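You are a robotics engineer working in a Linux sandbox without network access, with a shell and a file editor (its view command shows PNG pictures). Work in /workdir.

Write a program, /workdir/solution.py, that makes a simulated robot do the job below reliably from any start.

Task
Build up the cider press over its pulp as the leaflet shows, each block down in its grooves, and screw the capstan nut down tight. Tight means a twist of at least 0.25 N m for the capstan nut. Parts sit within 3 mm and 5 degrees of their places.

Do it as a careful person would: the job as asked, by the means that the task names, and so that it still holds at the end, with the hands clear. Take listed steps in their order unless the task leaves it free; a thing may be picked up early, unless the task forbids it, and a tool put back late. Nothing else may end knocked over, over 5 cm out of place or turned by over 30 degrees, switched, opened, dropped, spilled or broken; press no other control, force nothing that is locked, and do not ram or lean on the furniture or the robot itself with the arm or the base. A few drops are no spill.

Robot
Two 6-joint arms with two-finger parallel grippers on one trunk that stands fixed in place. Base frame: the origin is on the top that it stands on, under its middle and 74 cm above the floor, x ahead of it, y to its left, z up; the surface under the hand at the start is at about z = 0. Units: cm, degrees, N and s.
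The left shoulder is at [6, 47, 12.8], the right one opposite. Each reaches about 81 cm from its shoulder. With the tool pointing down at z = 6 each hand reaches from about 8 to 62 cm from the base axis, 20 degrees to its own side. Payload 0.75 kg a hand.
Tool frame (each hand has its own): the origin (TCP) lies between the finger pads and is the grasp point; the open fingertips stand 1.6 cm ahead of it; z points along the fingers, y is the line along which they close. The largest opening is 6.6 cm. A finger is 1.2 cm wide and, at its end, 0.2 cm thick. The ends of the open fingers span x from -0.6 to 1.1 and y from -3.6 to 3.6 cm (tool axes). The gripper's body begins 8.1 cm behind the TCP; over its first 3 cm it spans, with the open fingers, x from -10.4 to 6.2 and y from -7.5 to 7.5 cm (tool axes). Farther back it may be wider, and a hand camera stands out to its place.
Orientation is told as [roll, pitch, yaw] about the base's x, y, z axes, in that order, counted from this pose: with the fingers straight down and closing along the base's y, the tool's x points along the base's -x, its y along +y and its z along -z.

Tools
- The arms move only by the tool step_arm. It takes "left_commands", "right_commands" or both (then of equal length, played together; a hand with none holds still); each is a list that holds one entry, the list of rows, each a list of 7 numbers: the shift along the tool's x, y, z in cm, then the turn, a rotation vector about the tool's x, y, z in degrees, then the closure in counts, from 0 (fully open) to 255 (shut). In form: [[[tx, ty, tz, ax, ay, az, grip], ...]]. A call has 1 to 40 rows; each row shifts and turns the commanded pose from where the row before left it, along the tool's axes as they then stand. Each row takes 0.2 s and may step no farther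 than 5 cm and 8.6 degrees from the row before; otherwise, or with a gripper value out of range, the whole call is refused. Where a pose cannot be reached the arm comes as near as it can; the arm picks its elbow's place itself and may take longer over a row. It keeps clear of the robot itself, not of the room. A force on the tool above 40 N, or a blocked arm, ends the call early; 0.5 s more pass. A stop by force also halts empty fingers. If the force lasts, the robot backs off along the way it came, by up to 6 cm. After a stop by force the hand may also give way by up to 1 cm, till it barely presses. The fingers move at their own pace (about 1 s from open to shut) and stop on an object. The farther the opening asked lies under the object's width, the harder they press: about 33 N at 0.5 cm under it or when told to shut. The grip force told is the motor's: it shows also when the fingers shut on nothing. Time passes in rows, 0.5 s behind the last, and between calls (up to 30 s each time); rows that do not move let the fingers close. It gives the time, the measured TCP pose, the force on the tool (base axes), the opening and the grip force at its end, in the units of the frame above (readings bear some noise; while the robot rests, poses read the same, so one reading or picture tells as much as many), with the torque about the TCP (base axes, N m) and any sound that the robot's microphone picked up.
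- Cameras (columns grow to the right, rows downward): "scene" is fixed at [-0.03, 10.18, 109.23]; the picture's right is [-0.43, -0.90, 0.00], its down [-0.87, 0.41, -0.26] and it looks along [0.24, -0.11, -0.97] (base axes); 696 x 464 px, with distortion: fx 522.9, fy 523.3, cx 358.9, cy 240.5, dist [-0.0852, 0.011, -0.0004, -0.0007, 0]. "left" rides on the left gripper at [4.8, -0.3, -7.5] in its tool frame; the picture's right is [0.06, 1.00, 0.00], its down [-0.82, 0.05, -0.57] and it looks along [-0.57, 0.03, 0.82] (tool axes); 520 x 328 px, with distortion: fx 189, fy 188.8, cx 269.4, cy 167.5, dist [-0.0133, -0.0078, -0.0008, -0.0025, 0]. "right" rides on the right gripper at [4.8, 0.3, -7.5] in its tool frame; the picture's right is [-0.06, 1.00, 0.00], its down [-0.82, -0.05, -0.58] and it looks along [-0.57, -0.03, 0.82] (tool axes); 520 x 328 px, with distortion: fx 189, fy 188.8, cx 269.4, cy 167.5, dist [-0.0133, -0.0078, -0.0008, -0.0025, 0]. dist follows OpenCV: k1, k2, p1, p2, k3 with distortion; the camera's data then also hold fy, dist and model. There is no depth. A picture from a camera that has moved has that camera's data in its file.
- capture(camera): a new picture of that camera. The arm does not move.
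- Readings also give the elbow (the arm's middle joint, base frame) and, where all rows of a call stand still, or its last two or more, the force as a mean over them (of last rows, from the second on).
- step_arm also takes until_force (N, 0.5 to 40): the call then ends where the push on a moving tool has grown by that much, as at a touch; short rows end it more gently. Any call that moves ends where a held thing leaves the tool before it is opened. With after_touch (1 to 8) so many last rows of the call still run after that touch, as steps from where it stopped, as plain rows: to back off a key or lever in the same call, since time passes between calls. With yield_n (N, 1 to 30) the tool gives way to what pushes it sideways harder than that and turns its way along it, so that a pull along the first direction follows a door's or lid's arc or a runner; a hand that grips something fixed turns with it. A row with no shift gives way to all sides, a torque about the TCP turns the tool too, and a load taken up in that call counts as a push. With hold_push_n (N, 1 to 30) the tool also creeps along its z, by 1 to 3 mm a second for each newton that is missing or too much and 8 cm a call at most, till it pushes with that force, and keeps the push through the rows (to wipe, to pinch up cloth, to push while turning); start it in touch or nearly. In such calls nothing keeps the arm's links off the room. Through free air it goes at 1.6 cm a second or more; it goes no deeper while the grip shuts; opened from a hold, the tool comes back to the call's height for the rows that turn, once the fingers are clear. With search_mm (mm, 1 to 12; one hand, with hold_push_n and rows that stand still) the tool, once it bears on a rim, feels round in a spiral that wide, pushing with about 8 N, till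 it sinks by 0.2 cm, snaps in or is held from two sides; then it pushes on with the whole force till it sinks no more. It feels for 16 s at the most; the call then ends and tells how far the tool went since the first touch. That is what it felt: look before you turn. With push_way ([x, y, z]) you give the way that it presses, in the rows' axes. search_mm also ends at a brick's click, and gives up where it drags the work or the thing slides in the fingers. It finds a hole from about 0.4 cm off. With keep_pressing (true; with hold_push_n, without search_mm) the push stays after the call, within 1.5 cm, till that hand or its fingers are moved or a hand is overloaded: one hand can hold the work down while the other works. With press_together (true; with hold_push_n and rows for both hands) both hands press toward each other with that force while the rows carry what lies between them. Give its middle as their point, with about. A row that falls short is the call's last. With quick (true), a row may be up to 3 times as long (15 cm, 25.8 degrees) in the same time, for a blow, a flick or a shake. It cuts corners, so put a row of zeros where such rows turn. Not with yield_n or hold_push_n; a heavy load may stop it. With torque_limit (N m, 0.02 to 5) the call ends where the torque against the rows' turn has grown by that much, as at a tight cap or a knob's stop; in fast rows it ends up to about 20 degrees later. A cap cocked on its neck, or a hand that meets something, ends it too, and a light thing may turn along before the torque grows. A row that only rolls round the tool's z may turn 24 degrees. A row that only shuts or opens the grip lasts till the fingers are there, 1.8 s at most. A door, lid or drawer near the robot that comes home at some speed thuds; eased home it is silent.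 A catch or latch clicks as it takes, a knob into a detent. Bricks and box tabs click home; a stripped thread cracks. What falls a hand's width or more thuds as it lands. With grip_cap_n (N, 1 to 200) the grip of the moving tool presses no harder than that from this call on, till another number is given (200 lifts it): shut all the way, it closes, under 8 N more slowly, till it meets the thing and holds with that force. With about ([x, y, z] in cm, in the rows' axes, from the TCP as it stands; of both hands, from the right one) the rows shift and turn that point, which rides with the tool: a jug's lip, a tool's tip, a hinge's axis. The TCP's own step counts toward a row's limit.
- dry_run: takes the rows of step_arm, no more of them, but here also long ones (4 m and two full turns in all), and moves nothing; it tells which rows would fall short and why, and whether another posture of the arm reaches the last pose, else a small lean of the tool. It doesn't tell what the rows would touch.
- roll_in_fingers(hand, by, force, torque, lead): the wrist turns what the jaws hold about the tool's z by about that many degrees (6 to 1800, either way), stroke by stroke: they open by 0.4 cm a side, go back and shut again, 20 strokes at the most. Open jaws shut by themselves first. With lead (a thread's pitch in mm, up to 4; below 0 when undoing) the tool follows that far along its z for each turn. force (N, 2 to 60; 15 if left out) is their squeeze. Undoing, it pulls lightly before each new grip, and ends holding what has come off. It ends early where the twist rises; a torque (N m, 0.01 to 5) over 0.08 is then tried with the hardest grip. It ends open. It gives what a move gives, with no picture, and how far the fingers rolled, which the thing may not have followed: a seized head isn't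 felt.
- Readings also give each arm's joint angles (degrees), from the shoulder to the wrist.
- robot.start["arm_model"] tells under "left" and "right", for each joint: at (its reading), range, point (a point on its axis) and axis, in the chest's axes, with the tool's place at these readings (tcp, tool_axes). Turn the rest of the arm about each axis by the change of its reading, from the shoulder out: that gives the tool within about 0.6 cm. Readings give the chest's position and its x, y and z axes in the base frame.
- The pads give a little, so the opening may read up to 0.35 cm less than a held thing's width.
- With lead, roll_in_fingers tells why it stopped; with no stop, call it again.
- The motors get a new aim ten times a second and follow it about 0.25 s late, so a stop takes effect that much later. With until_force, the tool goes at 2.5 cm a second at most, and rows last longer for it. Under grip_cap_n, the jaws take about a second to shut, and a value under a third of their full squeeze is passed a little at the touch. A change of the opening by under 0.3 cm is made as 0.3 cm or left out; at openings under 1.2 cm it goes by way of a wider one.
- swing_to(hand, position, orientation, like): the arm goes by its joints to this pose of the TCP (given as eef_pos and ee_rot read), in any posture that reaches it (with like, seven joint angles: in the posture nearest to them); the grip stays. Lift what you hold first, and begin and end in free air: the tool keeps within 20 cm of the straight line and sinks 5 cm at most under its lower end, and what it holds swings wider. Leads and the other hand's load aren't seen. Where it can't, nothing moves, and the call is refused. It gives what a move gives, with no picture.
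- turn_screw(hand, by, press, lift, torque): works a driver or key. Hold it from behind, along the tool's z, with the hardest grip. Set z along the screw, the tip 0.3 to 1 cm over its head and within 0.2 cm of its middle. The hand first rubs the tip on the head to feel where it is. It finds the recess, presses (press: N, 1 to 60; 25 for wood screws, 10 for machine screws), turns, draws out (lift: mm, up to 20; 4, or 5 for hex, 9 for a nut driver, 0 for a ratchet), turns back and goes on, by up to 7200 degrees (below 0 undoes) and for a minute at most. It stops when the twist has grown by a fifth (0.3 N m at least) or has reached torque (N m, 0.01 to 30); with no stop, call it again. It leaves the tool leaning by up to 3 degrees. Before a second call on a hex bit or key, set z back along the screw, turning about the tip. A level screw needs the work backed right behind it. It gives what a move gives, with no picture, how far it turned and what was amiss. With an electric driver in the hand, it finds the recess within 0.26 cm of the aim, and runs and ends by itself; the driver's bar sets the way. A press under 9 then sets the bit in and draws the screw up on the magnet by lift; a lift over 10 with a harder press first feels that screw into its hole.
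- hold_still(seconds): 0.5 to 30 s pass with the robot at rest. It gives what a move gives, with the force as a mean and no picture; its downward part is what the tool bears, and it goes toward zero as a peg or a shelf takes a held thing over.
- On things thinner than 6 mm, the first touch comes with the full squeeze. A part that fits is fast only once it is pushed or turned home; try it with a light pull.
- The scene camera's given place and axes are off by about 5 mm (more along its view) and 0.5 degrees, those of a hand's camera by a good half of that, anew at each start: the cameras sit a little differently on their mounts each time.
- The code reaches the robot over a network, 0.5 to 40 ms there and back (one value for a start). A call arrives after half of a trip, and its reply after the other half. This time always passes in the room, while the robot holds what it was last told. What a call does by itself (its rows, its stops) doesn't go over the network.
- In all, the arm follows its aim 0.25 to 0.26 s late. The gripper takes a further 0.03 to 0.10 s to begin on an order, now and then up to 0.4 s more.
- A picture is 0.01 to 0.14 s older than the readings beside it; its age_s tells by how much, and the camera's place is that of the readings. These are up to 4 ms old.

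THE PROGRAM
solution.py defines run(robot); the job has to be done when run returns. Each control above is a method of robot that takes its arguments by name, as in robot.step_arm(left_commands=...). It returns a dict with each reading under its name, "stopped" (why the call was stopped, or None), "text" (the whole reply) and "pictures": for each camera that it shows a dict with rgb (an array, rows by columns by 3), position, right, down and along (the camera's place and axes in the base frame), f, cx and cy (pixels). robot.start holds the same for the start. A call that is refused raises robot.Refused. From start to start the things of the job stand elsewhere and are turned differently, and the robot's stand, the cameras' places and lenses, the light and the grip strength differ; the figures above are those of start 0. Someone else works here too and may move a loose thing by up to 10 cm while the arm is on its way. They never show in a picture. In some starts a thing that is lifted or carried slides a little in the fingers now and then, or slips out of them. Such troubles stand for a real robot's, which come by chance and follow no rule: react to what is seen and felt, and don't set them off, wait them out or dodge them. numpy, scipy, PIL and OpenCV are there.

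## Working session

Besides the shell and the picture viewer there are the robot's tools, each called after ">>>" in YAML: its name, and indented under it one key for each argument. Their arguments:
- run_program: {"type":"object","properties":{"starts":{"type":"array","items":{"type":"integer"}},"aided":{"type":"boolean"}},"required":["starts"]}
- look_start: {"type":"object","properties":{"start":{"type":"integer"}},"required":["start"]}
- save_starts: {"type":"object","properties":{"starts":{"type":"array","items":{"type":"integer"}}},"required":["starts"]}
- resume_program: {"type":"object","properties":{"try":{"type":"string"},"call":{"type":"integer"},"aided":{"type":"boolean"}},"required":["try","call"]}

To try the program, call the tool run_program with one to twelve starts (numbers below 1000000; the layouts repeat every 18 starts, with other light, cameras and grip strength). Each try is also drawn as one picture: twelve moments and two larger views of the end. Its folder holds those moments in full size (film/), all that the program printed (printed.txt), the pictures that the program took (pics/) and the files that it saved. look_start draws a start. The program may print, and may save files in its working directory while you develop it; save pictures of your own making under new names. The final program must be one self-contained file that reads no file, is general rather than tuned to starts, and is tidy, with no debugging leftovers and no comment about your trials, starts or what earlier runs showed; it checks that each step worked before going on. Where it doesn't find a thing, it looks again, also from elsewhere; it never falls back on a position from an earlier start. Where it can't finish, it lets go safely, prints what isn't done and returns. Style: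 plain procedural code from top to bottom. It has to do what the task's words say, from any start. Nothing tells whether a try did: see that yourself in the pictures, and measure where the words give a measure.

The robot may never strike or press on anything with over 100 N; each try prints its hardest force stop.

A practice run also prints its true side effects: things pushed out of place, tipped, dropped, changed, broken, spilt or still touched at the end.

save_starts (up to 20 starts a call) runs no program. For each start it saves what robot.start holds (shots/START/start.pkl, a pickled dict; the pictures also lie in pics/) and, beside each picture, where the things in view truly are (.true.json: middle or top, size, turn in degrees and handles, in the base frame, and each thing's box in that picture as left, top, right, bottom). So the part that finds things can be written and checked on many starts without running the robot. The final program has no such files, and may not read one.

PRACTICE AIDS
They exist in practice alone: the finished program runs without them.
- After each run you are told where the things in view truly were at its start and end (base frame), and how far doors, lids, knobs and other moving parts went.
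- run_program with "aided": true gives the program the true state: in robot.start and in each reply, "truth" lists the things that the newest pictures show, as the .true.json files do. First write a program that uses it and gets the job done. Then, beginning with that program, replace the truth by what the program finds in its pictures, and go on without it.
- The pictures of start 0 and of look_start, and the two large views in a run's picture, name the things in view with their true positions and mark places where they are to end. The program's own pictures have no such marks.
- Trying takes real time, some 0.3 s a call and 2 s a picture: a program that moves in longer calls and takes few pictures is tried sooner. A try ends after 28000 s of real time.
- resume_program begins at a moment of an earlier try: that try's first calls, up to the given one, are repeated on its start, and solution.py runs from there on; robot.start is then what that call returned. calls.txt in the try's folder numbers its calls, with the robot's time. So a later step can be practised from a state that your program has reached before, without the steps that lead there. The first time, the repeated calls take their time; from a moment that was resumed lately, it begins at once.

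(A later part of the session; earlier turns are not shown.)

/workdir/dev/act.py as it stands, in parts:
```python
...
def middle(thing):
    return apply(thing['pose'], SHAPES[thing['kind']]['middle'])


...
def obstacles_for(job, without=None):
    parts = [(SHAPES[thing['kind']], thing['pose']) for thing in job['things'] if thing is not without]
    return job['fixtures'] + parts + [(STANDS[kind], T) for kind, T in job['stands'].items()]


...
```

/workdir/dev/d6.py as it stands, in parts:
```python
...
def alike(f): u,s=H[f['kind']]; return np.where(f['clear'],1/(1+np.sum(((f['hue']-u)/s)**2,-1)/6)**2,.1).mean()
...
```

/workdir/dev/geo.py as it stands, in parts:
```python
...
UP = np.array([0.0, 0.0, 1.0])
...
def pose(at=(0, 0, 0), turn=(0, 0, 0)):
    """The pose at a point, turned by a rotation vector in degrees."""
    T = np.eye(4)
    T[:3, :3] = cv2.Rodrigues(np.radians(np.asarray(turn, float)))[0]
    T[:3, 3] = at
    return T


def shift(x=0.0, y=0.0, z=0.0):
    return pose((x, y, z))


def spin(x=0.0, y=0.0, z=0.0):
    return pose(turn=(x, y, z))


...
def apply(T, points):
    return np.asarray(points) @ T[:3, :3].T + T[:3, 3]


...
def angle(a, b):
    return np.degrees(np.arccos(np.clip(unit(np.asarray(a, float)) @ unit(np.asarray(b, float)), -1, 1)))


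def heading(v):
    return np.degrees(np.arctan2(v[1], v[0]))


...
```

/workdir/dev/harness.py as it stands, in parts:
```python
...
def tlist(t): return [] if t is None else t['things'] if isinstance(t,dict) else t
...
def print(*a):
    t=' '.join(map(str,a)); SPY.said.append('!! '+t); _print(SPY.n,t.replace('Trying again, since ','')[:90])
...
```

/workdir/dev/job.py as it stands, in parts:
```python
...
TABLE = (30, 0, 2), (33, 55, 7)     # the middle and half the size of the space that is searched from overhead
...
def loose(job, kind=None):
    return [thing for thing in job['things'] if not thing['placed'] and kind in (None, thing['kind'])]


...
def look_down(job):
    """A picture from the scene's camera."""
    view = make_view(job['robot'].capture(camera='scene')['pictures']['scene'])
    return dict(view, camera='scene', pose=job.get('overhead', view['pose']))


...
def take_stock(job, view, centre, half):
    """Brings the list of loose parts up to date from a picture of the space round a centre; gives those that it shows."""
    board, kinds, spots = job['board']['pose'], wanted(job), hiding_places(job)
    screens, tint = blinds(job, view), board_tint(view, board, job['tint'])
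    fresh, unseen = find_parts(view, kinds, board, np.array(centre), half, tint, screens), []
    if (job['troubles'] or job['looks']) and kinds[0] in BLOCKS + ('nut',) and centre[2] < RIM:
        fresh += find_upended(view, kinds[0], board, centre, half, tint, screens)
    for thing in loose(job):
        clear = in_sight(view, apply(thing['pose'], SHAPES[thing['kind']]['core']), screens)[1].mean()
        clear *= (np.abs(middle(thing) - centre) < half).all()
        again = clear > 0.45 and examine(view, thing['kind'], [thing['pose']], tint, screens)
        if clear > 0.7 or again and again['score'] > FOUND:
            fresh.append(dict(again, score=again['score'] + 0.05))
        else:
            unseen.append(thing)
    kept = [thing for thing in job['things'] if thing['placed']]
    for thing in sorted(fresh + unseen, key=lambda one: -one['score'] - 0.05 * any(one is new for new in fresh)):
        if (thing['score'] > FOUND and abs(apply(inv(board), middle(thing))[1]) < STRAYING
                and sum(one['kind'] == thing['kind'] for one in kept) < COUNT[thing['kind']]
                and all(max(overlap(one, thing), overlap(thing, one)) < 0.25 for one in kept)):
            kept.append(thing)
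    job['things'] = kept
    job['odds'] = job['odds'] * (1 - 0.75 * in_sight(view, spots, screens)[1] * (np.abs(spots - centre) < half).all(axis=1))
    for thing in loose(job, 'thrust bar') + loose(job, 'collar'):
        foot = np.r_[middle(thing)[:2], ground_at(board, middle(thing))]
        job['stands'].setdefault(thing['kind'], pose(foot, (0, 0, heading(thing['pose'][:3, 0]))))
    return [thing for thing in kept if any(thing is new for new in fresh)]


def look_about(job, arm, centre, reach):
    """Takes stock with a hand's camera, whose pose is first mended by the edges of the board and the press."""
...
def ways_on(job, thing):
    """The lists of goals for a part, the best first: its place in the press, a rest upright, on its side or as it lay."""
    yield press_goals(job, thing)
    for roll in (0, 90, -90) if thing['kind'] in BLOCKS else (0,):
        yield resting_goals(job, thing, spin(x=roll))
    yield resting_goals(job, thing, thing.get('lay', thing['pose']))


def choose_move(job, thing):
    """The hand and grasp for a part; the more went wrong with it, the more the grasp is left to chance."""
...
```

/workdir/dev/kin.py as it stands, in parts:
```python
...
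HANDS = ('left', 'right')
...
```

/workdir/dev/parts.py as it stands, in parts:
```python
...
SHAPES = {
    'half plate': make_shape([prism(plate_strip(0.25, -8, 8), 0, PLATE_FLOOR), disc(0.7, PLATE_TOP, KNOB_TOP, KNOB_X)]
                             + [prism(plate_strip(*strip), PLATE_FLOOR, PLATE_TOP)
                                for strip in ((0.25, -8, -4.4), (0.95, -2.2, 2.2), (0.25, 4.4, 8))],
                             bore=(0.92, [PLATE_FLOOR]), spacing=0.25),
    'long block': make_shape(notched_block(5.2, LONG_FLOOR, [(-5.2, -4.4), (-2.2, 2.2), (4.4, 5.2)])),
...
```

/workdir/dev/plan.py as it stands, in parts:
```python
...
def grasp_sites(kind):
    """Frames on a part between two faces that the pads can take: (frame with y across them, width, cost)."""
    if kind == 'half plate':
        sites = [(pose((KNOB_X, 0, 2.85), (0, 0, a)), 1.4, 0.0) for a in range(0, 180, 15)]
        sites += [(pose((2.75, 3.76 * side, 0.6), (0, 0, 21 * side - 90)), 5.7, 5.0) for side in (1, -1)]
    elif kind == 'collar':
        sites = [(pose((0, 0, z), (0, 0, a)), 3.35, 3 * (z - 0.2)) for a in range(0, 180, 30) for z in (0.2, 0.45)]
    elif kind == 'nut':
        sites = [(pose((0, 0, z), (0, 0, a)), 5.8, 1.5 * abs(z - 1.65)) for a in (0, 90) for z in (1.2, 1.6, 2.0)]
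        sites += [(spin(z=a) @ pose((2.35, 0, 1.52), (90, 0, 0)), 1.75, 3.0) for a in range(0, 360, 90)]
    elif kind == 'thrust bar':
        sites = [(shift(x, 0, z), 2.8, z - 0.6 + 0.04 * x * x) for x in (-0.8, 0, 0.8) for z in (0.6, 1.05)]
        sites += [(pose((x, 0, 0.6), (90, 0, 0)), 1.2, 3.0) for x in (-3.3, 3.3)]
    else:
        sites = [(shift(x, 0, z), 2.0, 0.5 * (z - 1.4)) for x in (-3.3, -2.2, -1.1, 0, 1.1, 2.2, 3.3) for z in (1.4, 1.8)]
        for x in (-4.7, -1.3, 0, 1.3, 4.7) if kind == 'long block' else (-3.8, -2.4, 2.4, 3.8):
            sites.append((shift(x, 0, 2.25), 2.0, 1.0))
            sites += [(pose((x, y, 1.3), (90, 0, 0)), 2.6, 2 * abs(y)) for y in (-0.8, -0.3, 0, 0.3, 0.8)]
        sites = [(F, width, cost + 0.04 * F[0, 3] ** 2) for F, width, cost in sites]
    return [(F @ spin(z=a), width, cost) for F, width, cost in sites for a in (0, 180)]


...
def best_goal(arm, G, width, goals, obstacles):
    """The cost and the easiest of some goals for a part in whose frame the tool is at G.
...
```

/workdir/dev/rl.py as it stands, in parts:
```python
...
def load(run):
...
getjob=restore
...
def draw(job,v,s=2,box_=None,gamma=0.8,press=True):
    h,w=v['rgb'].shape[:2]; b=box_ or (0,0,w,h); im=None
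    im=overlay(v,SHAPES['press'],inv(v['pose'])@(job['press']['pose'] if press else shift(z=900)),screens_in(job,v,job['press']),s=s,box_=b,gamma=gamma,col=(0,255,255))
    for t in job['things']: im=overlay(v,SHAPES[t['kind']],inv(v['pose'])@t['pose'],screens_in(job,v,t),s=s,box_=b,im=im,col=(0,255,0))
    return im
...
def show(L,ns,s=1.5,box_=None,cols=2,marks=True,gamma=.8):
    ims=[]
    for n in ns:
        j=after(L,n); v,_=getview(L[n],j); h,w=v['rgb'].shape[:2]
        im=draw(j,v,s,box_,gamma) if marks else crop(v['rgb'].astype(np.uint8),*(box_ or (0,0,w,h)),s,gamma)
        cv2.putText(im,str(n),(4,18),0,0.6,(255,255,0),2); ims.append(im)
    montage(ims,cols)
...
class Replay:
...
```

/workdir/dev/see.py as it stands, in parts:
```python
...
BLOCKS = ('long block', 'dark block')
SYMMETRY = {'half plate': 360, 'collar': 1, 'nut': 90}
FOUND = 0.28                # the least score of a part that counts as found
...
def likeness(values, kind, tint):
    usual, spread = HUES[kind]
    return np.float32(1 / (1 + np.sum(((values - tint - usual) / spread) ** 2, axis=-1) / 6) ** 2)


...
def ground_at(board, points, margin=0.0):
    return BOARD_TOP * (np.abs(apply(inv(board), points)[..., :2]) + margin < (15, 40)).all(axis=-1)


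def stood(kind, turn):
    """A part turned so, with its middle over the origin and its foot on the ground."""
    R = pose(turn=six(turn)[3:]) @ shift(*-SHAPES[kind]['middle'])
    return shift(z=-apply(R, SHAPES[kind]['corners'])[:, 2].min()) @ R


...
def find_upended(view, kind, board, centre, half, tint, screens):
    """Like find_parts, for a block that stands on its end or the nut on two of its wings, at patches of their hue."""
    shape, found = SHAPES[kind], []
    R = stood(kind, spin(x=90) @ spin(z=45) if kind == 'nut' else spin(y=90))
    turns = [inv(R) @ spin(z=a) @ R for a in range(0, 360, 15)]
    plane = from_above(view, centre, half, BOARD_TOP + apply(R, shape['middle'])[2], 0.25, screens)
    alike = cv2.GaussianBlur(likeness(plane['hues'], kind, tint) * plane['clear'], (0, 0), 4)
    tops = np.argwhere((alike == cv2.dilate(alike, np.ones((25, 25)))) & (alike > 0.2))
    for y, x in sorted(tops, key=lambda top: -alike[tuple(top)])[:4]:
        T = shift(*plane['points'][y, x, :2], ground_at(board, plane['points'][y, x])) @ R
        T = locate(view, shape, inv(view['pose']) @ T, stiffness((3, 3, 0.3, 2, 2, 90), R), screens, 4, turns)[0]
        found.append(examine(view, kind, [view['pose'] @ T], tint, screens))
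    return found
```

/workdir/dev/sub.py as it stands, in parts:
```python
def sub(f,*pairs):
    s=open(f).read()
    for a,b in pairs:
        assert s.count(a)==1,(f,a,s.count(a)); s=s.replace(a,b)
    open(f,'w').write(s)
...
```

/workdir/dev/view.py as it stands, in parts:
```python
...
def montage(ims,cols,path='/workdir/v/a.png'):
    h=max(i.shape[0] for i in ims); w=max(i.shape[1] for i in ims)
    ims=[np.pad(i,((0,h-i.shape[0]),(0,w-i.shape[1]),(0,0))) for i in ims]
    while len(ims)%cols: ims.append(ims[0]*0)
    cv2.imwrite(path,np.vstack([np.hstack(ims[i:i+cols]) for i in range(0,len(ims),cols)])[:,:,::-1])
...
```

View /workdir/v/a.png

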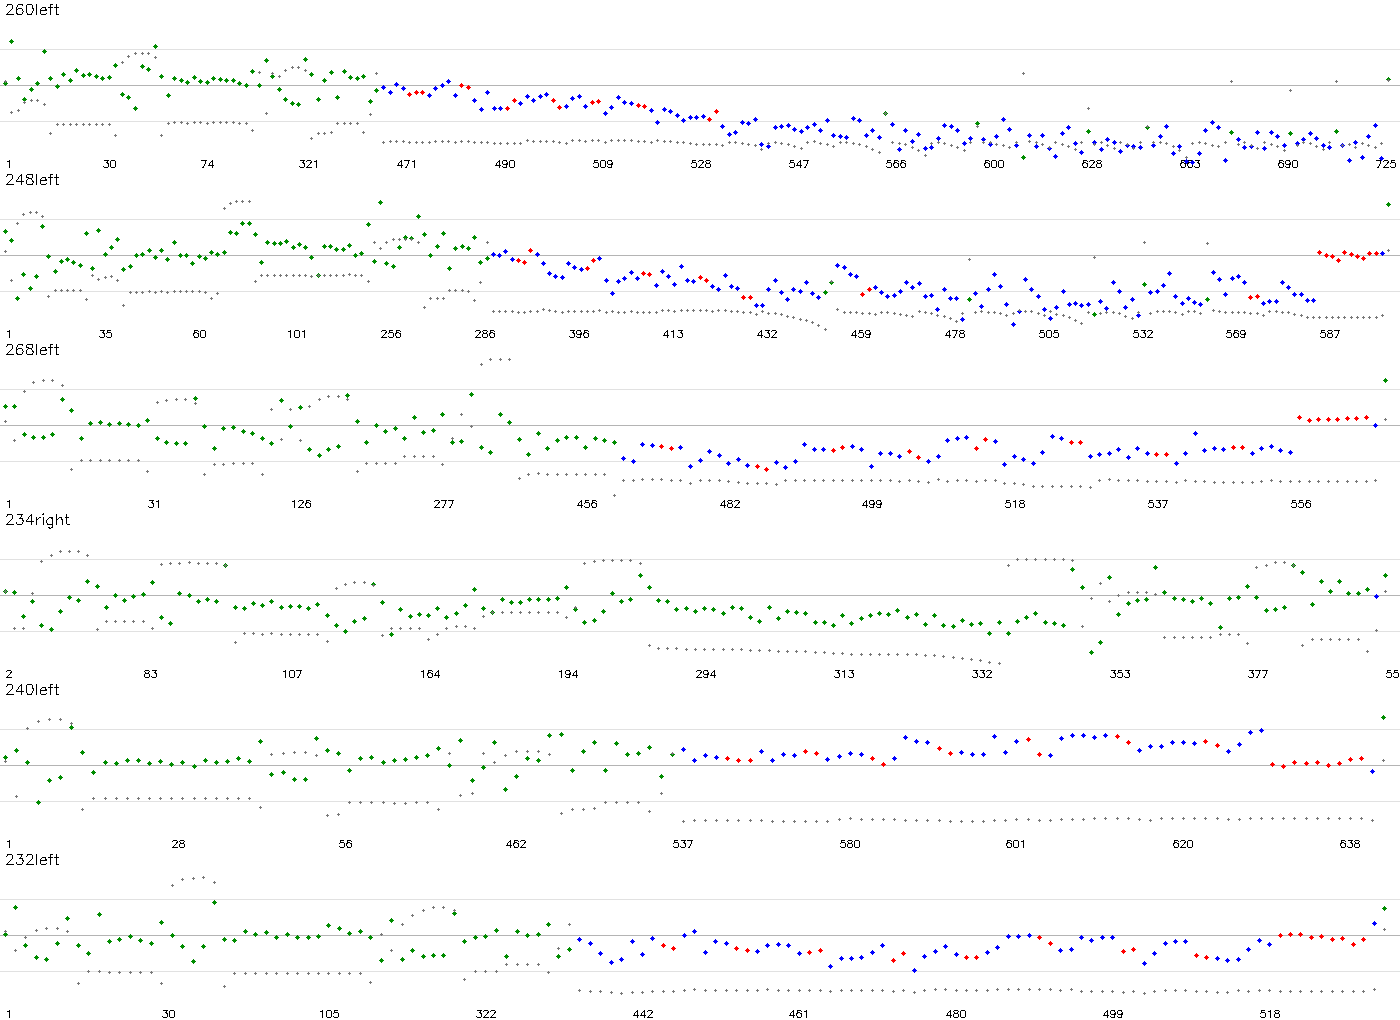

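```bash
cd /workdir/dev; export OPENBLAS_NUM_THREADS=1
cat harness.py mkstate.py x8.py; python3 - <<'E'
from rl import *
L=load('032:235')
for e in L[14:100]:
    if e['call']=='capture':
        t=[t for t in tlist(e['reply'].get('truth')) if 'plate' in t['name']]
        print(e['n'],e['args']['camera'],e['stack'][-3:-1],[(x['centre'],x.get('yaw'),x.get('tilt')) for x in t if x['centre'][2]<10])
print([t for t in tlist(L[61]['reply'].get('truth'))][:3])
E
```

```text
import pickle, time, traceback
CPU_CAP=1200
def tlist(t): return [] if t is None else t['things'] if isinstance(t,dict) else t
def snapshot(job):
    s={k:v for k,v in job.items() if k not in('robot','arms','fixtures','notes')}
    s['fixtures']=[T for _,T in job['fixtures']]
    s['arms']=[{k:(v if k!='load' else (None if v is None else ([t is v for t in job['things']]+[True]).index(True))) for k,v in a.items() if k!='robot'} for a in job['arms']]
    return s
class Yes:
    n=0
    def dry_run(s,**k): Yes.n+=1; return {'text':'every row is in reach'}
def restore(s,robot=None):
    job=dict({'odds':np.ones(len(SPOTS)),'looks':0},**s); job.update(robot=robot,notes=[]); job['things']=[dict(t) for t in s['things']]; job['arms']=[dict(a,robot=robot or Yes()) for a in s['arms']]
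    if 'stands' not in job: job['stands']={k:pose([*T[:2,3],ground_at(job['board']['pose'],T[:3,3])],(0,0,heading(T[:3,0]))) for k,T in job.pop('rests').items()}
    if len(job['odds'])!=len(SPOTS): job['odds']=np.ones(len(SPOTS))
    F=s['fixtures']+[STILL]*(len(s['fixtures'])%3==0)
    job['fixtures']=list(zip([SHAPES['board'],PRESS_HULL,LEAFLET,MAST,ARM_BASE,ARM_BASE,TRUNK][-len(F):],F))
    for a in job['arms']: a['load']=None if a['load'] is None else job['things'][a['load']]
    return job
def bare(r):
    r=dict(r); r['pictures']={c:{k:v for k,v in p.items() if k!='rgb'} for c,p in (r.get('pictures') or {}).items()}; r['text']=r.get('text','')[-300:] if r.get('stopped') else ''; return r
class Spy:
    def __init__(s,robot):
        s.r=robot; s.start=robot.start; s.Refused=robot.Refused; s.n=0; s.job=None; s.t=0; s.f=open('log.pkl','wb'); s.said=[]
        pickle.dump(dict(n=0,call='start',args={},stack=[],reply=bare(robot.start),job=None,said=[],cpu=0),s.f)
    def __getattr__(s,name):
        def call(**k):
            r=getattr(s.r,name)(**k); s.n+=1; s.t=r.get('t',s.t)
            if name=='dry_run': r={'text':r['text'],'stopped':None,'barred':'no clear' in r['text']}
            st=[f.name for f in traceback.extract_stack()[:-1]]; st=st[len(st)-st[::-1].index('run'):] if 'run' in st else st
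            if s.job: s.said+=s.job['notes']; s.job['notes'].clear()
            pickle.dump(dict(n=s.n,call=name,args=k,stack=st,reply=bare(r),job=snapshot(s.job) if s.job and name!='dry_run' else None,said=s.said,cpu=time.process_time()),s.f); s.said=[]; s.f.flush()
            if time.process_time()>CPU_CAP and name=='capture': raise RuntimeError('cpu cap')
            return r
        return call
_run,_new_job,_print=run,new_job,print
def new_job(robot):
    if 'STATE' in globals():
        import base64,zlib
        robot.job=restore(pickle.loads(zlib.decompress(base64.b64decode(STATE))),robot); take_readings(robot.job,robot.start)
    else: robot.job=_new_job(robot)
    robot.job['notes']=[]
    return robot.job
_misfit=misfit
def misfit(thing,P):
    import sys
    r=_misfit(thing,P); who=sys._getframe(1).f_code.co_name
    if 'SPY' in globals() and SPY.job: SPY.job['notes'].append(('-> ' if who=='check_place' else '')+'%.2f/%.2f'%r)
    return r
def print(*a):
    t=' '.join(map(str,a)); SPY.said.append('!! '+t); _print(SPY.n,t.replace('Trying again, since ','')[:90])
def run(robot):
    global SPY
    SPY=Spy(robot)
    try: _run(SPY)
    except Exception: SPY.said.append(traceback.format_exc()); _print(SPY.n,traceback.format_exc()[-300:])
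    SPY.hold_still(seconds=0.5); _print('calls',SPY.n,'cpu',round(time.process_time()))
# usage: mkstate.py run n  -> state.py holds the job as it was just before call n+1
from rl import *
import base64,zlib
L=load(sys.argv[1]); n=int(sys.argv[2]); s=L[n+1]['job']
open('state.py','w').write('STATE=%r\n'%base64.b64encode(zlib.compress(pickle.dumps(s))))
CPU_CAP=1100
_regard=regard_load; DROPS={}
def regard_load(job,arm):
    _regard(job,arm)
    if not DROPS:
        rng=np.random.default_rng(int(abs(job['robot'].start['left_eef_pos'][0])*1000+abs(job['robot'].start['right_eef_pos'][1])*77))
        DROPS.update(rng=rng,kinds=[str(rng.choice(['half plate','long block','dark block','none'])),str(rng.choice(['thrust bar','collar','nut','nut']))])
    thing,rng=arm['load'],DROPS['rng']; kind=thing['kind']
    if kind not in DROPS['kinds']: return
    DROPS['kinds'].remove(kind); X=tool(arm); top=job['press']['pose'][:3,3]; over=rng.uniform()<0.3
    ob=obstacles_for(job,thing)
    for k in range(200):
        to=np.r_[top[:2]+unit(X[:2,3]-top[:2])*rng.uniform(3,8),top[2]+LEVEL[kind]+rng.uniform(6,9)] if over else np.r_[X[:2,3]+rng.uniform(0,0.45)*(top[:2]-X[:2,3]),rng.uniform(15,23)]
        Y=pose(to,rng.normal(0,[20,20,20]))@shift(*-X[:3,3])@X
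        if poses_cost(arm,[Y],4,ob)<1.5 and distances(apply(Y@arm['hold'],SHAPES[kind]['points']),ob).min()>1.5: break
    else: return
    make_way(job,arm,[Y]); travel(job,arm,Y)
    arm['load']=None; set_grip(job,arm,6.6); forget(job,thing); job['robot'].hold_still(seconds=1)
    raise Trouble('DROP %s%s'%(kind,' over the press'*over))
15 left ['bring', 'regard_load'] [([22.3, 19.5, 7.2], -118.0, 1), ([39.2, 22.0, 2.9], -90.0, 0)]
19 left ['take_post', 'survey'] [([24.1, 16.5, 4.5], -93.0, 90), ([39.2, 22.0, 2.9], -90.0, 0)]
20 left ['next_step', 'inspect'] [([24.1, 16.5, 4.5], -93.0, 90), ([39.2, 22.0, 2.9], -90.0, 0)]
21 right ['next_step', 'inspect'] [([24.1, 16.5, 4.5], -93.0, 90), ([39.2, 22.0, 2.9], -90.0, 0)]
23 left ['look_over', 'look_about'] [([24.1, 16.5, 4.5], -93.0, 90), ([39.2, 22.0, 2.9], -90.0, 0)]
25 left ['approach', 'look_about'] [([24.1, 16.5, 4.5], -93.0, 90), ([39.2, 22.0, 2.9], -90.0, 0)]
27 left ['bring', 'take'] [([24.1, 16.5, 4.5], -93.0, 90), ([39.2, 22.0, 2.9], -90.0, 0)]
31 left ['bring', 'regard_load'] [([24.1, 16.5, 4.5], -93.0, 90), ([39.1, 22.1, 6.6], -90.0, 0)]
33 left ['insert', 'survey'] [([24.1, 16.5, 4.5], -93.0, 90)]
34 right ['insert', 'survey'] [([24.1, 16.5, 4.5], -93.0, 90)]
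44 left ['insert', 'survey'] [([24.1, 16.5, 4.5], -93.0, 90)]
45 right ['insert', 'survey'] [([24.1, 16.5, 4.5], -93.0, 90)]
51 left ['insert', 'survey'] [([24.1, 16.5, 4.5], -93.0, 90)]
52 right ['insert', 'survey'] [([24.1, 16.5, 4.5], -93.0, 90)]
56 left ['next_step', 'bring'] [([24.1, 16.5, 4.5], -93.0, 90)]
57 right ['next_step', 'bring'] [([24.1, 16.5, 4.5], -93.0, 90)]
59 left ['look_over', 'look_about'] [([24.1, 16.5, 4.5], -93.0, 90)]
62 scene ['next_part', 'seek'] [([24.1, 16.5, 4.5], -93.0, 90)]
64 right ['look_over', 'look_about'] [([24.1, 16.5, 4.5], -93.0, 90)]
66 right ['take_post', 'survey'] [([24.1, 16.5, 4.5], -93.0, 90)]
68 left ['look_over', 'look_about'] [([24.1, 16.5, 4.5], -93.0, 90)]
70 left ['look_over', 'look_about'] [([24.1, 16.5, 4.5], -93.0, 90)]
72 left ['look_over', 'look_about'] [([24.1, 16.5, 4.5], -93.0, 90)]
75 scene ['next_part', 'seek'] [([24.1, 16.5, 4.5], -93.0, 90)]
77 right ['look_over', 'look_about'] [([24.1, 16.5, 4.5], -93.0, 90)]
79 right ['look_over', 'look_about'] [([24.1, 16.5, 4.5], -93.0, 90)]
81 left ['look_over', 'look_about'] [([24.1, 16.5, 4.5], -93.0, 90)]
83 left ['look_over', 'look_about'] [([24.1, 16.5, 4.5], -93.0, 90)]
86 scene ['next_part', 'seek'] [([24.1, 16.5, 4.5], -93.0, 90)]
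88 left ['take_post', 'survey'] [([24.1, 16.5, 4.5], -93.0, 90)]
90 right ['take_post', 'survey'] [([24.1, 16.5, 4.5], -93.0, 90)]
91 left ['next_step', 'inspect'] [([24.1, 16.5, 4.5], -93.0, 90)]
92 right ['next_step', 'inspect'] [([24.1, 16.5, 4.5], -93.0, 90)]
94 right ['look_over', 'look_about'] [([24.1, 16.5, 4.5], -93.0, 90)]
96 left ['look_over', 'look_about'] [([24.1, 16.5, 4.5], -93.0, 90)]
98 left ['look_over', 'look_about'] [([24.1, 16.5, 4.5], -93.0, 90)]
[{'name': 'half plate', 'centre': [24.1, 16.5, 4.5], 'size': [14.1, 6.8, 3.5], 'yaw': -93.0, 'tilt': 90, 'foot_top_z': [1.1, 7.9]}, {'name': 'half plate', 'centre': [30.3, 0.5, 15.5], 'size': [14.1, 6.8, 3.5], 'yaw': 90.0, 'tilt': 0, 'foot_top_z': [13.7, 17.2]}, {'name': 'long block', 'centre': [26.5, -15.5, 2.4], 'size': [10.4, 2.0, 2.6], 'yaw': 0.0, 'tilt': 0, 'foot_top_z': [1.1, 3.7]}]
```

```bash
cd /workdir/dev; export OPENBLAS_NUM_THREADS=1; python3 -c "
from rl import *
L=load('032:235')
show(L,[59,68,23,62],s=1.35,cols=2,marks=False)
"
```

```text
(no output)
```

View /workdir/v/a.png

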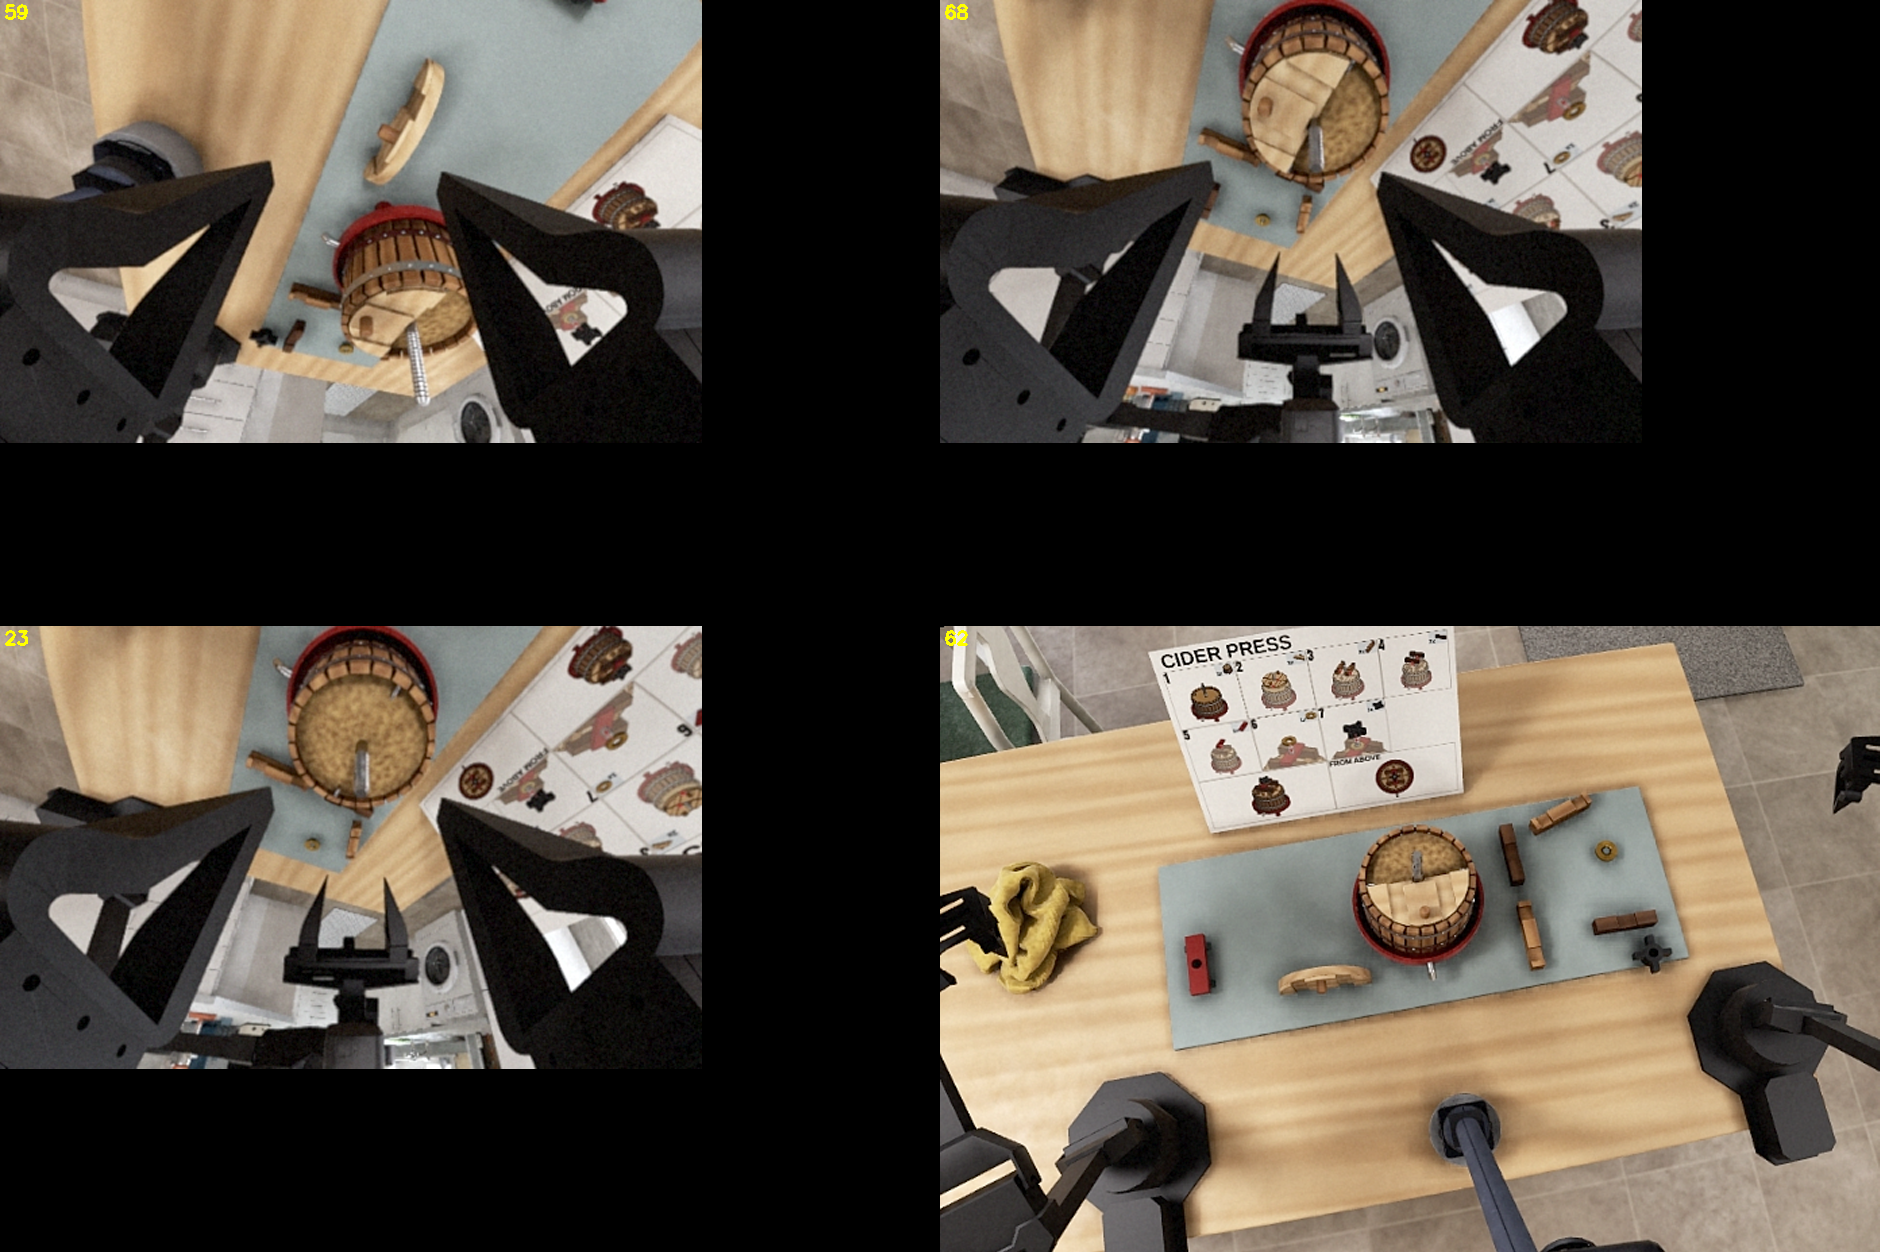

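```bash
cd /workdir/dev; export OPENBLAS_NUM_THREADS=1; cat sub.py; sed -n '/^def locate/,/^def reconcile/p' geo.py; cat c20.py; cat c27.py
```

```text
def sub(f,*pairs):
    s=open(f).read()
    for a,b in pairs:
        assert s.count(a)==1,(f,a,s.count(a)); s=s.replace(a,b)
    open(f,'w').write(s)
def between(f,a,b):
    s=open(f).read(); i=s.index(a); return s[i:s.index(b,i)] if b else s[i:]
def locate(view, shape, T, stiff, screens, reach, moves=(STILL,)):
    """Like fit, but first slides the shape over the picture by up to reach cm, after each of some moves."""
    depth = np.linalg.norm(apply(T, shape['middle']))
    reach = int(min(PAD, reach * view['f'][0] / max(depth, 8)))
    starts = []
    for guess in (T @ move for move in moves):
        points, pixels, normals = (a[::len(a) // 250 + 1] for a in seen_edges(view, shape, guess, screens))
        if len(points) >= 12:
            score = slide(maps_for(edge_maps(view), normals), pixels - reach, 2 * reach + 1, 2 * reach + 1)
            tops = np.argwhere(score == cv2.dilate(score, np.ones((7, 7))))
            away = np.median(apply(guess, points)[:, 2]) / view['f'][0]
            starts += [(score[y, x], shift((x - reach) * away, (y - reach) * away) @ guess) for y, x in tops]
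    starts = [T] + [start for _, start in sorted(starts, key=lambda start: -start[0])[:3]]
    fits = [fit(view, shape, start, stiff, screens, prior=T) for start in starts]
    strains = [0.25 * move @ stiff @ move for move in (six(inv(T) @ found[0]) for found in fits)]
    return fits[np.argmax(np.array([support(view, shape, found[0], screens)[0] for found in fits]) - strains)]


def carried_over(T):
    """Turns a small move of a frame into the move that it gives the pose T in it, in T's own axes."""
    A = np.kron(np.eye(2), T[:3, :3].T)
    A[:3, 3:] = T[:3, :3].T @ np.radians(np.cross(np.eye(3), T[:3, 3])).T
    return A


def stiffness(slack, T=STILL):
    """The information on a pose T in a frame that may be off by so much along and about the frame's axes."""
    A = carried_over(T)
    return np.linalg.inv(A @ np.diag(np.square(slack)) @ A.T)


def reconcile(poses, slacks, sightings):
from rl import *
def redo(L,n,kind):
    e=L[n]; j=getjob(e['job']); j['robot']=Replay([e]); arm=j['arms'][HANDS.index(e['args']['camera'])]
    th=max(loose(j,kind),key=lambda t:-np.linalg.norm(middle(t)-tool(arm)[:3,3])); old=jobmod.examine; V=[]
    import see
    def spy(view,k,g,tint,screens):
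        r=old(view,k,g,tint,screens); V.append(view)
        if k==kind:
            T=inv(view['pose'])@r['pose']; pixels, clear = in_sight(view, apply(r['pose'], SHAPES[k]['core']), screens)
            print('  ',middle(r).round(1),round(heading(r['pose'][:3,0])),round(angle(r['pose'][:3,2],UP)),'score %.2f'%r['score'],'support',np.round(support(view,SHAPES[k],T,screens),2),'clear %.2f'%clear.mean(),'hue',np.median(read_at(hues(view),pixels[None])[0][clear]-tint,axis=0).round(2) if clear.any() else '','tint',tint.round(2))
            spy.last=r
        return r
    jobmod.examine=see.examine=spy
    try: fresh=look_about(j,arm,middle(th),14)
    finally: jobmod.examine=see.examine=old
    print(n,'was',middle(th).round(1),'fresh',[(t['kind'],round(float(t['score']),2)) for t in fresh])
    if not any(t['kind']==kind for t in fresh): j['things'].append(spy.last)
    return draw(j,V[0],1.3)
if __name__=='__main__':
    L=load(sys.argv[1]); montage([redo(L,int(n),sys.argv[2]) for n in sys.argv[3:]],2)
from rl import *
L=load('027:117')
for e in L[326:400]:
    if e['call']=='capture' and 'look_about' in e['stack'] and e['args']['camera']!='scene':
        job=getjob(e['job']); v,arm=getview(e,job); c=np.array([34.9,-5.9,15.8])
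        px,cl=in_sight(v,c[None],blinds(job,v))
        if not cl[0]: continue
        job['robot']=Replay([e]); f=look_about(job,arm,np.array([34,-6,16.5]),17)
        print(e['n'],e['stack'][-4:],round(np.linalg.norm(v['pose'][:3,3]-c)),[(t['kind'],middle(t).round(1).tolist(),round(float(t['score']),2)) for t in f])
        t=[t for t in f if t['kind']=='collar']
        if t:
            try: a,g=choose_move(job,t[0]); print('   move',a['name'],g['width'],g['graze'])
            except Trouble as x: print('   ',x)
```

```bash
cd /workdir/dev; export OPENBLAS_NUM_THREADS=1; python3 - <<'E'
from sub import *
sub('see.py',
("SYMMETRY = {","UPENDED = {'half plate': spin(y=-90), 'long block': spin(y=90), 'dark block': spin(y=90), 'nut': spin(x=90) @ spin(z=45)}\nSYMMETRY = {"),
('''    """Like find_parts, for a block that stands on its end or the nut on two of its wings, at patches of their hue."""
    shape, found = SHAPES[kind], []
    R = stood(kind, spin(x=90) @ spin(z=45) if kind == 'nut' else spin(y=90))
''','''    """Like find_parts, for a part that stands on its edge, its end or two of its wings, at patches of its hue."""
    shape, found, R = SHAPES[kind], [], stood(kind, UPENDED[kind])
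'''))
sub('job.py',("kinds[0] in BLOCKS + ('nut',) and","kinds[0] in UPENDED and"))
E
cat > c33.py <<'E'
from rl import *
import time,see
L=load('032:235'); ims=[]
for n in map(int,sys.argv[1:]):
    e=L[n]; j=getjob(e['job']); j['robot']=Replay([e]); V=[]; old=see.examine
    def spy(view,k,g,tint,screens):
        r=old(view,k,g,tint,screens); V.append(view)
        if k=='half plate': print('   ',sys._getframe(1).f_code.co_name[:9],middle(r).round(1),round(angle(r['pose'][:3,2],UP)),round(heading(r['pose'][:3,2])),'%.2f'%r['score'])
        return r
    see.examine=spy; t=time.process_time()
    if e['args']['camera']=='scene': f=take_stock(j,look_down(j),*TABLE)
    else: f=look_about(j,j['arms'][HANDS.index(e['args']['camera'])],np.array([24,21,2.]),17)
    see.examine=old
    print(n,[(t['kind'],middle(t).round(1).tolist(),round(float(t['score']),2)) for t in f if 'plate' in t['kind']],round(time.process_time()-t,1))
    ims.append(draw(j,V[0],1.2))
montage(ims,2)
E
python3 c33.py 59 62 75 86 25
```

```text
    find_part [15.5 18.4  1.8] 178 1 0.03
    find_part [15.4  9.7  1.7] 178 2 0.03
    find_upen [17.  13.8  3.4] 92 180 0.03
    find_upen [ 8.  18.6  3.3] 89 167 0.04
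    find_upen [24.  16.6  4.5] 90 178 0.56
    find_upen [24.3 17.8  4.4] 95 -178 0.23
59 [('half plate', [24.0, 16.6, 4.5], 0.56)] 10.3
    find_part [ 21.3 -42.3   1.8] 177 -122 0.12
    find_part [  6.8 -32.9   1.7] 179 -111 0.04
    find_part [ 32.5 -42.9   1.8] 158 -90 0.05
    find_part [ 41.  -42.9   1.8] 159 -91 0.05
    find_part [ 29.2 -42.9   1.9] 158 -93 0.04
    find_upen [-3.1 -5.   3.4] 92 -93 0.06
    find_upen [ 2.6 14.4  3.4] 92 -175 0.04
    find_upen [ 1.4 31.2  3.4] 88 -168 0.09
    find_upen [ 0.7 21.3  3.4] 89 -179 0.02
62 [] 23.6
    find_part [ 21.4 -42.3   1.8] 176 -107 0.12
    find_part [ 40.8 -42.9   1.8] 158 -90 0.06
    find_part [ 29.  -42.9   1.9] 158 -91 0.04
    find_part [21.9 43.7  1.9] 165 96 0.11
    find_part [15.2 35.4  1.6] 176 -6 0.14
    find_upen [10.8 36.7  3.4] 91 -44 0.08
    find_upen [16.8 23.5  3.3] 102 180 0.06
    find_upen [26.  40.   3.4] 90 77 0.06
    find_upen [ 29.1 -47.    3.4] 97 0 0.10
75 [] 22.3
    find_part [ 21.2 -42.3   1.8] 178 -140 0.11
    find_part [ 41.  -42.9   1.9] 159 -89 0.05
    find_part [  6.6 -33.    1.7] 179 -89 0.04
    find_part [ 1.9 33.7  1.7] 179 99 0.05
    find_part [ 53.7 -14.    1.9] 175 -155 0.09
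    find_upen [-3.  -5.2  3.4] 91 -91 0.06
    find_upen [ 3.4 15.6  3.4] 92 178 0.03
    find_upen [ 0.6 29.6  3.4] 90 180 0.06
    find_upen [ 18.4 -32.4   3.4] 99 179 0.09
86 [] 22.5
    find_part [39.2 22.2  2.5] 1 166 0.55
    find_upen [39.9 17.8  4.2] 87 172 0.16
    find_upen [24.6 16.9  4.4] 89 178 0.30
25 [('half plate', [39.2, 22.2, 2.5], 0.61), ('half plate', [24.6, 16.9, 4.4], 0.3)] 6.2
```

```bash
cd /workdir/dev; export OPENBLAS_NUM_THREADS=1; grep -l "find_upended" *.py; for f in d5.py d6.py d7.py; do echo "# $f"; cat $f; done | cut -c1-220
```

```text
e9d.py
job.py
see.py
# d5.py
from d4 import *
for c in D:
    j,v,scr,tint=setup(c)
    for f in c['found']:
        sh=SHAPES[f['kind']]; T=inv(v['pose'])@f['pose']; pts,px,n=seen_edges(v,sh,T,scr)
        if len(px)<12: f['px']=None; continue
        places,trust=edge_peaks(v,px,n,2); f['px'],f['n']=px,n; f['f']=(trust*np.exp(-.5*(places/.8)**2)).max(1)
        # outline: a point 2px outside is not on the part
        rays=lambda p:np.c_[(p-project(v,apply(T,pts)))/v['f']*apply(T,pts)[:,2:],np.zeros(len(p))]+apply(T,pts)
        eye=inv(T)[:3,3]; hit=[hidden_by(sh,eye,apply(inv(T),rays(px+s*1.5*n)*1.6),0) for s in(1,-1)]; f['sil']=hit[0]^hit[1]; f['out']=n*np.where(hit[0],-1,1)[:,None]
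        f['total']=len(seen_edges(v,sh,T)[0])
pickle.dump(D,open('labelled.pkl','wb'))
# d6.py
from d4 import *
import scipy.linalg as sl
def feat(f):
    px,n,fd=f['px'],f['n'],f['f']; w=1/(np.exp(-np.sum((px[:,None]-px)**2,2)/8)*(n@n.T)**2).sum(1)
    F={'share':f['share'],'crowd':w@fd/w.sum()}
    A=(n.T*w)@n+1e-6*np.eye(2); F['eig']=sl.eigh((n.T*w*fd)@n,A,eigvals_only=True)[0]
    m=px-w@px/w.sum(); dirs=arc(1,step=22.5)[:-1]; side=(m@dirs.T>0)*w[:,None]; F['half']=(fd@side/(side.sum(0)+1e-6)).min()
    s=f['sil']; F['sil']=(w*s)@fd/((w*s).sum()+1e-6)
    side=(f['out']@dirs.T>.5)*(w*s)[:,None]; F['silmin']=((fd@side+.4*2)/(side.sum(0)+2)).min()
    F['eh']=min(F['eig'],F['half']); F['ehm']=np.sqrt(F['eig']*F['half']); F['mix']=(F['silmin']+F['crowd'])/2
    return F
H=dict(HUES); H['dark block']=((-1.25,.85,-.09),(.65,.25,.06)); H['nut']=((-1.55,.05,-.06),(.65,.2,.07)); H['long block']=((-.35,.9,0),(.4,.18,.05)); H['collar']=((-.7,1.3,.24),(.55,.4,.1))
def alike(f): u,s=H[f['kind']]; return np.where(f['clear'],1/(1+np.sum(((f['hue']-u)/s)**2,-1)/6)**2,.1).mean()
for c in D:
    for f in c['found']:
        if f['px'] is not None and len(f['px'])>30: f['F']=feat(f); f['al']=alike(f)
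        else: f['F']=None
A=[(c,f) for c in D for f in c['found'] if f['F']]
up=lambda f:f['true'] and f['clear'].mean()>.8 and f['true'].get('tilt',0)<120 and f['share']>.45
for key in A[0][1]['F']:
    sc=lambda f:f['F'][key]*np.sqrt(f['al']); out=key.ljust(7)
    for k in LEVEL:
        T=[sc(f) for c,f in A if f['kind']==k and up(f)]; N=[sc(f) for c,f in A if f['kind']==k and not f['on']] or [0]
        out+=' | %s %.2f %.2f %.2f > %.2f %.2f'%(k[0],*np.percentile(T,(0,5,25)),*np.percentile(N,(100,98)))
    m=[sc(f)-max([sc(g) for g in c['found'] if g['F'] and g['kind']!=f['kind'] and np.linalg.norm(g['pose'][:3,3]-f['pose'][:3,3])<3.5],default=0) for c,f in A if up(f)]
    print(out,' margin',np.percentile(m,(0,2,10)).round(2))
# d7.py
from d4 import *
for r,n,k in(('021:38',3,'nut'),('021:38',315,'nut'),('021:38',135,'nut'),('021:41',3,'long block'),('021:41',63,'long block'),('020:1',92,'dark block'),('021:42',76,'long block'),('020:13',114,'dark block'),('021:42',30
    c=[c for c in D if c['run']==r and c['n']==n][0]; j,v,scr,tint=setup(c); t0=time.time()
    F=find_parts(v,[k],j['board']['pose'],c['centre'],c['half'],tint,scr)
    print(r,n,[(t['centre'],t['yaw'],t['tilt']) for t in c['truth'] if rough(t)[0]==k],'->',[(middle(f).round(1).tolist(),round(heading(f['pose'][:3,0])),round(angle(f['pose'][:3,2],UP)),round(float(f['score']),2)) for f
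```

```bash
cd /workdir/dev; export OPENBLAS_NUM_THREADS=1; python3 - <<'E'
from sub import *
sub('see.py',
('''    alike = cv2.GaussianBlur(likeness(plane['hues'], kind, tint) * plane['clear'], (0, 0), 4)
    tops = np.argwhere((alike == cv2.dilate(alike, np.ones((25, 25)))) & (alike > 0.2))
    for y, x in sorted(tops, key=lambda top: -alike[tuple(top)])[:4]:
''','''    alike = cv2.GaussianBlur(likeness(plane['hues'], kind, tint) * plane['clear'], (0, 0), 4)
    tops = np.argwhere((alike == cv2.dilate(alike, np.ones((25, 25)))) & (alike > 0.2))
    standing_out = alike - cv2.GaussianBlur(alike, (0, 0), 20)
    for y, x in sorted(tops, key=lambda top: -standing_out[tuple(top)])[:4]:
'''))
E
python3 c33.py 59 62 75 86 | grep -v find_part; cut -c1-250 e9d.py
```

```text
    find_upen [24.  16.6  4.5] 90 178 0.56
    find_upen [17.  13.8  3.4] 92 180 0.03
    find_upen [24.3 17.8  4.4] 95 -178 0.23
    find_upen [ 8.  18.6  3.3] 89 167 0.04
59 [('half plate', [24.0, 16.6, 4.5], 0.56)] 10.0
    find_upen [50.1 14.4  3.2] 71 -1 0.11
    find_upen [49.4  2.9  3.5] 81 177 0.15
    find_upen [50.2 22.   3.3] 72 0 0.14
    find_upen [24.1 16.5  4.2] 90 177 0.61
62 [('half plate', [24.1, 16.5, 4.2], 0.61)] 24.1
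    find_upen [50.1 16.7  3.3] 71 -1 0.11
    find_upen [50.4 24.9  3.3] 75 -1 0.14
    find_upen [48.1  1.9  3.2] 87 -7 0.06
    find_upen [ 52.7 -10.2   3.4] 88 -99 0.07
75 [] 25.1
    find_upen [49.8 12.7  3.1] 65 0 0.12
    find_upen [50.2 17.3  3.3] 73 1 0.14
    find_upen [49.4  2.9  3.2] 68 -4 0.10
    find_upen [50.4 23.2  3.5] 77 -3 0.16
86 [] 25.2
from sub import *
sub('see.py',
 (between('see.py','def upended','def find_parts'),''))
s=open('see.py').read()+'''

def find_upended(view, kind, board, centre, half, tint, screens):
    """Like find_parts, for a block that stands on its end or the nut on two of its wings, at patches of their hue."""
    shape, found = SHAPES[kind], []
    R = (spin(x=90) @ spin(z=45) if kind == 'nut' else spin(y=90)) @ shift(*-shape['middle'])
    height, turns = -apply(R, shape['corners'])[:, 2].min(), [inv(R) @ spin(z=a) @ R for a in range(0, 360, 15)]
    plane = from_above(view, centre, half, height + BOARD_TOP, 0.25, screens)
    alike = cv2.GaussianBlur(likeness(plane['hues'], kind, tint) * plane['clear'], (0, 0), 4)
    tops = np.argwhere((alike == cv2.dilate(alike, np.ones((25, 25)))) & (alike > 0.2))
    for y, x in sorted(tops, key=lambda top: -alike[tuple(top)])[:4]:
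        T = shift(*plane['points'][y, x, :2], height + ground_at(board, plane['points'][y, x])) @ R
        T = locate(view, shape, inv(view['pose']) @ T, stiffness((3, 3, 0.3, 2, 2, 90), R), screens, 4, turns)[0]
        found.append(examine(view, kind, [view['pose'] @ T], tint, screens))
    return found
'''
open('see.py','w').write(s)
sub('job.py',("        fresh += [upended(view, kinds[0], board, middle(one), tint, screens) for one in fresh if one['kind'] == kinds[0]]\n","        fresh += find_upended(view, kinds[0], board, centre, half, tint, screens)\n"))
```

```bash
cd /workdir/dev; export OPENBLAS_NUM_THREADS=1; python3 - <<'E'
from sub import *
sub('see.py',
('''    standing_out = alike - cv2.GaussianBlur(alike, (0, 0), 20)
''','''    standing_out = (alike - cv2.GaussianBlur(alike, (0, 0), 20)) * (1 + ground_at(board, plane['points'], 3))
'''))
sub('plan.py',
("""        sites += [(pose((2.75, 3.76 * side, 0.6), (0, 0, 21 * side - 90)), 5.7, 5.0) for side in (1, -1)]
""","""        sites += [(pose((2.75, 3.76 * side, 0.6), (0, 0, 21 * side - 90)), 5.7, 5.0) for side in (1, -1)]
        sites += [(pose((2.6, 5.3 * side, 0.9), (90, 0, 0)), 1.8, 4.0) for side in (1, -1)]
"""))
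E
(python3 c33.py 62 75 86 | grep -v find_part) & cat > c34.py <<'E'
from rl import *
import time
L=load('032:235'); e=L[59]; j=getjob(e['job']); j['robot']=Replay([e]); look_about(j,j['arms'][0],np.array([24,21,2.]),17)
th=loose(j,'half plate')[0]; T0=th['pose']; j['troubles']=0
for dx,dy in((0,0),(14,6)):
  for a in range(0,360,45):
    c=apply(T0,SHAPES['half plate']['middle']); th['pose']=pose(c+(dx,dy,0),(0,0,a))@shift(*-c)@T0; t=time.process_time()
    if th not in [] and not any(x is th for x in j['things']): j['things'].append(th)
    try:
        arm,g=choose_move(j,th); X=th['pose']@g['tool']; ob=obstacles_for(j,th)
        k=next((k for k,goals in enumerate(ways_on(j,th)) if best_goal(arm,g['held'],g['width'],goals,ob)[1]),None)
        print(dx,a,arm['name'],g['width'],'site',round(heading(g['site'][:3,0])),'lean',round(angle(-X[:3,2],UP)),'to plate',round(angle(-g['tool'][:3,2],UP)),'graze',g['graze'],'way',k,round(time.process_time()-t))
    except Trouble as x: print(dx,a,x)
E
python3 c34.py; wait
```

```text
0 0 left 1.4 site 180 lean 38 to plate 53 graze 0.0 way 1 2
0 45 left 1.4 site 180 lean 38 to plate 53 graze 0.0 way 1 2
0 90 left 1.4 site 0 lean 0 to plate 90 graze 0.0 way 2 7
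0 135 left 1.4 site 15 lean 15 to plate 90 graze 0.0 way 2 6
0 180 left 1.4 site 165 lean 40 to plate 53 graze 0.0 way 1 1
0 225 left 1.4 site 180 lean 38 to plate 53 graze 0.0 way 1 1
0 270 left 1.4 site 180 lean 38 to plate 53 graze 0.0 way 1 1
0 315 left 1.4 site 165 lean 40 to plate 53 graze 0.0 way 1 1
14 0 left 1.4 site 180 lean 38 to plate 53 graze 0.0 way 1 1
14 45 left 1.4 site -150 lean 47 to plate 53 graze 0.0 way 1 1
14 90 left 1.4 site 0 lean 0 to plate 90 graze 0.0 way 2 6
14 135 left 1.4 site 180 lean 0 to plate 90 graze 0.0 way 2 6
14 180 left 1.4 site 0 lean 0 to plate 90 graze 0.0 way 2 7
14 225 left 1.4 site 180 lean 38 to plate 53 graze 0.0 way 1 1
14 270 left 1.4 site 180 lean 38 to plate 53 graze 0.0 way 1 1
14 315 left 1.4 site -165 lean 40 to plate 53 graze 0.0 way 1 1
    find_upen [24.1 16.5  4.2] 90 177 0.61
    find_upen [50.1 14.4  3.2] 71 -1 0.11
    find_upen [49.4  2.9  3.5] 81 177 0.15
    find_upen [50.2 22.   3.3] 72 0 0.14
62 [('half plate', [24.1, 16.5, 4.2], 0.61)] 23.1
    find_upen [24.1 16.5  4.2] 90 177 0.55
    find_upen [24.1 16.5  4.3] 90 178 0.55
    find_upen [50.1 16.7  3.3] 71 -1 0.11
    find_upen [50.4 24.9  3.3] 75 -1 0.14
75 [('half plate', [24.1, 16.5, 4.2], 0.55)] 21.8
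    find_upen [24.1 16.5  4.2] 90 177 0.60
    find_upen [49.8 12.7  3.1] 65 0 0.12
    find_upen [50.2 17.3  3.3] 73 1 0.14
    find_upen [49.4  2.9  3.2] 68 -4 0.10
86 [('half plate', [24.1, 16.5, 4.2], 0.6)] 21.1
```

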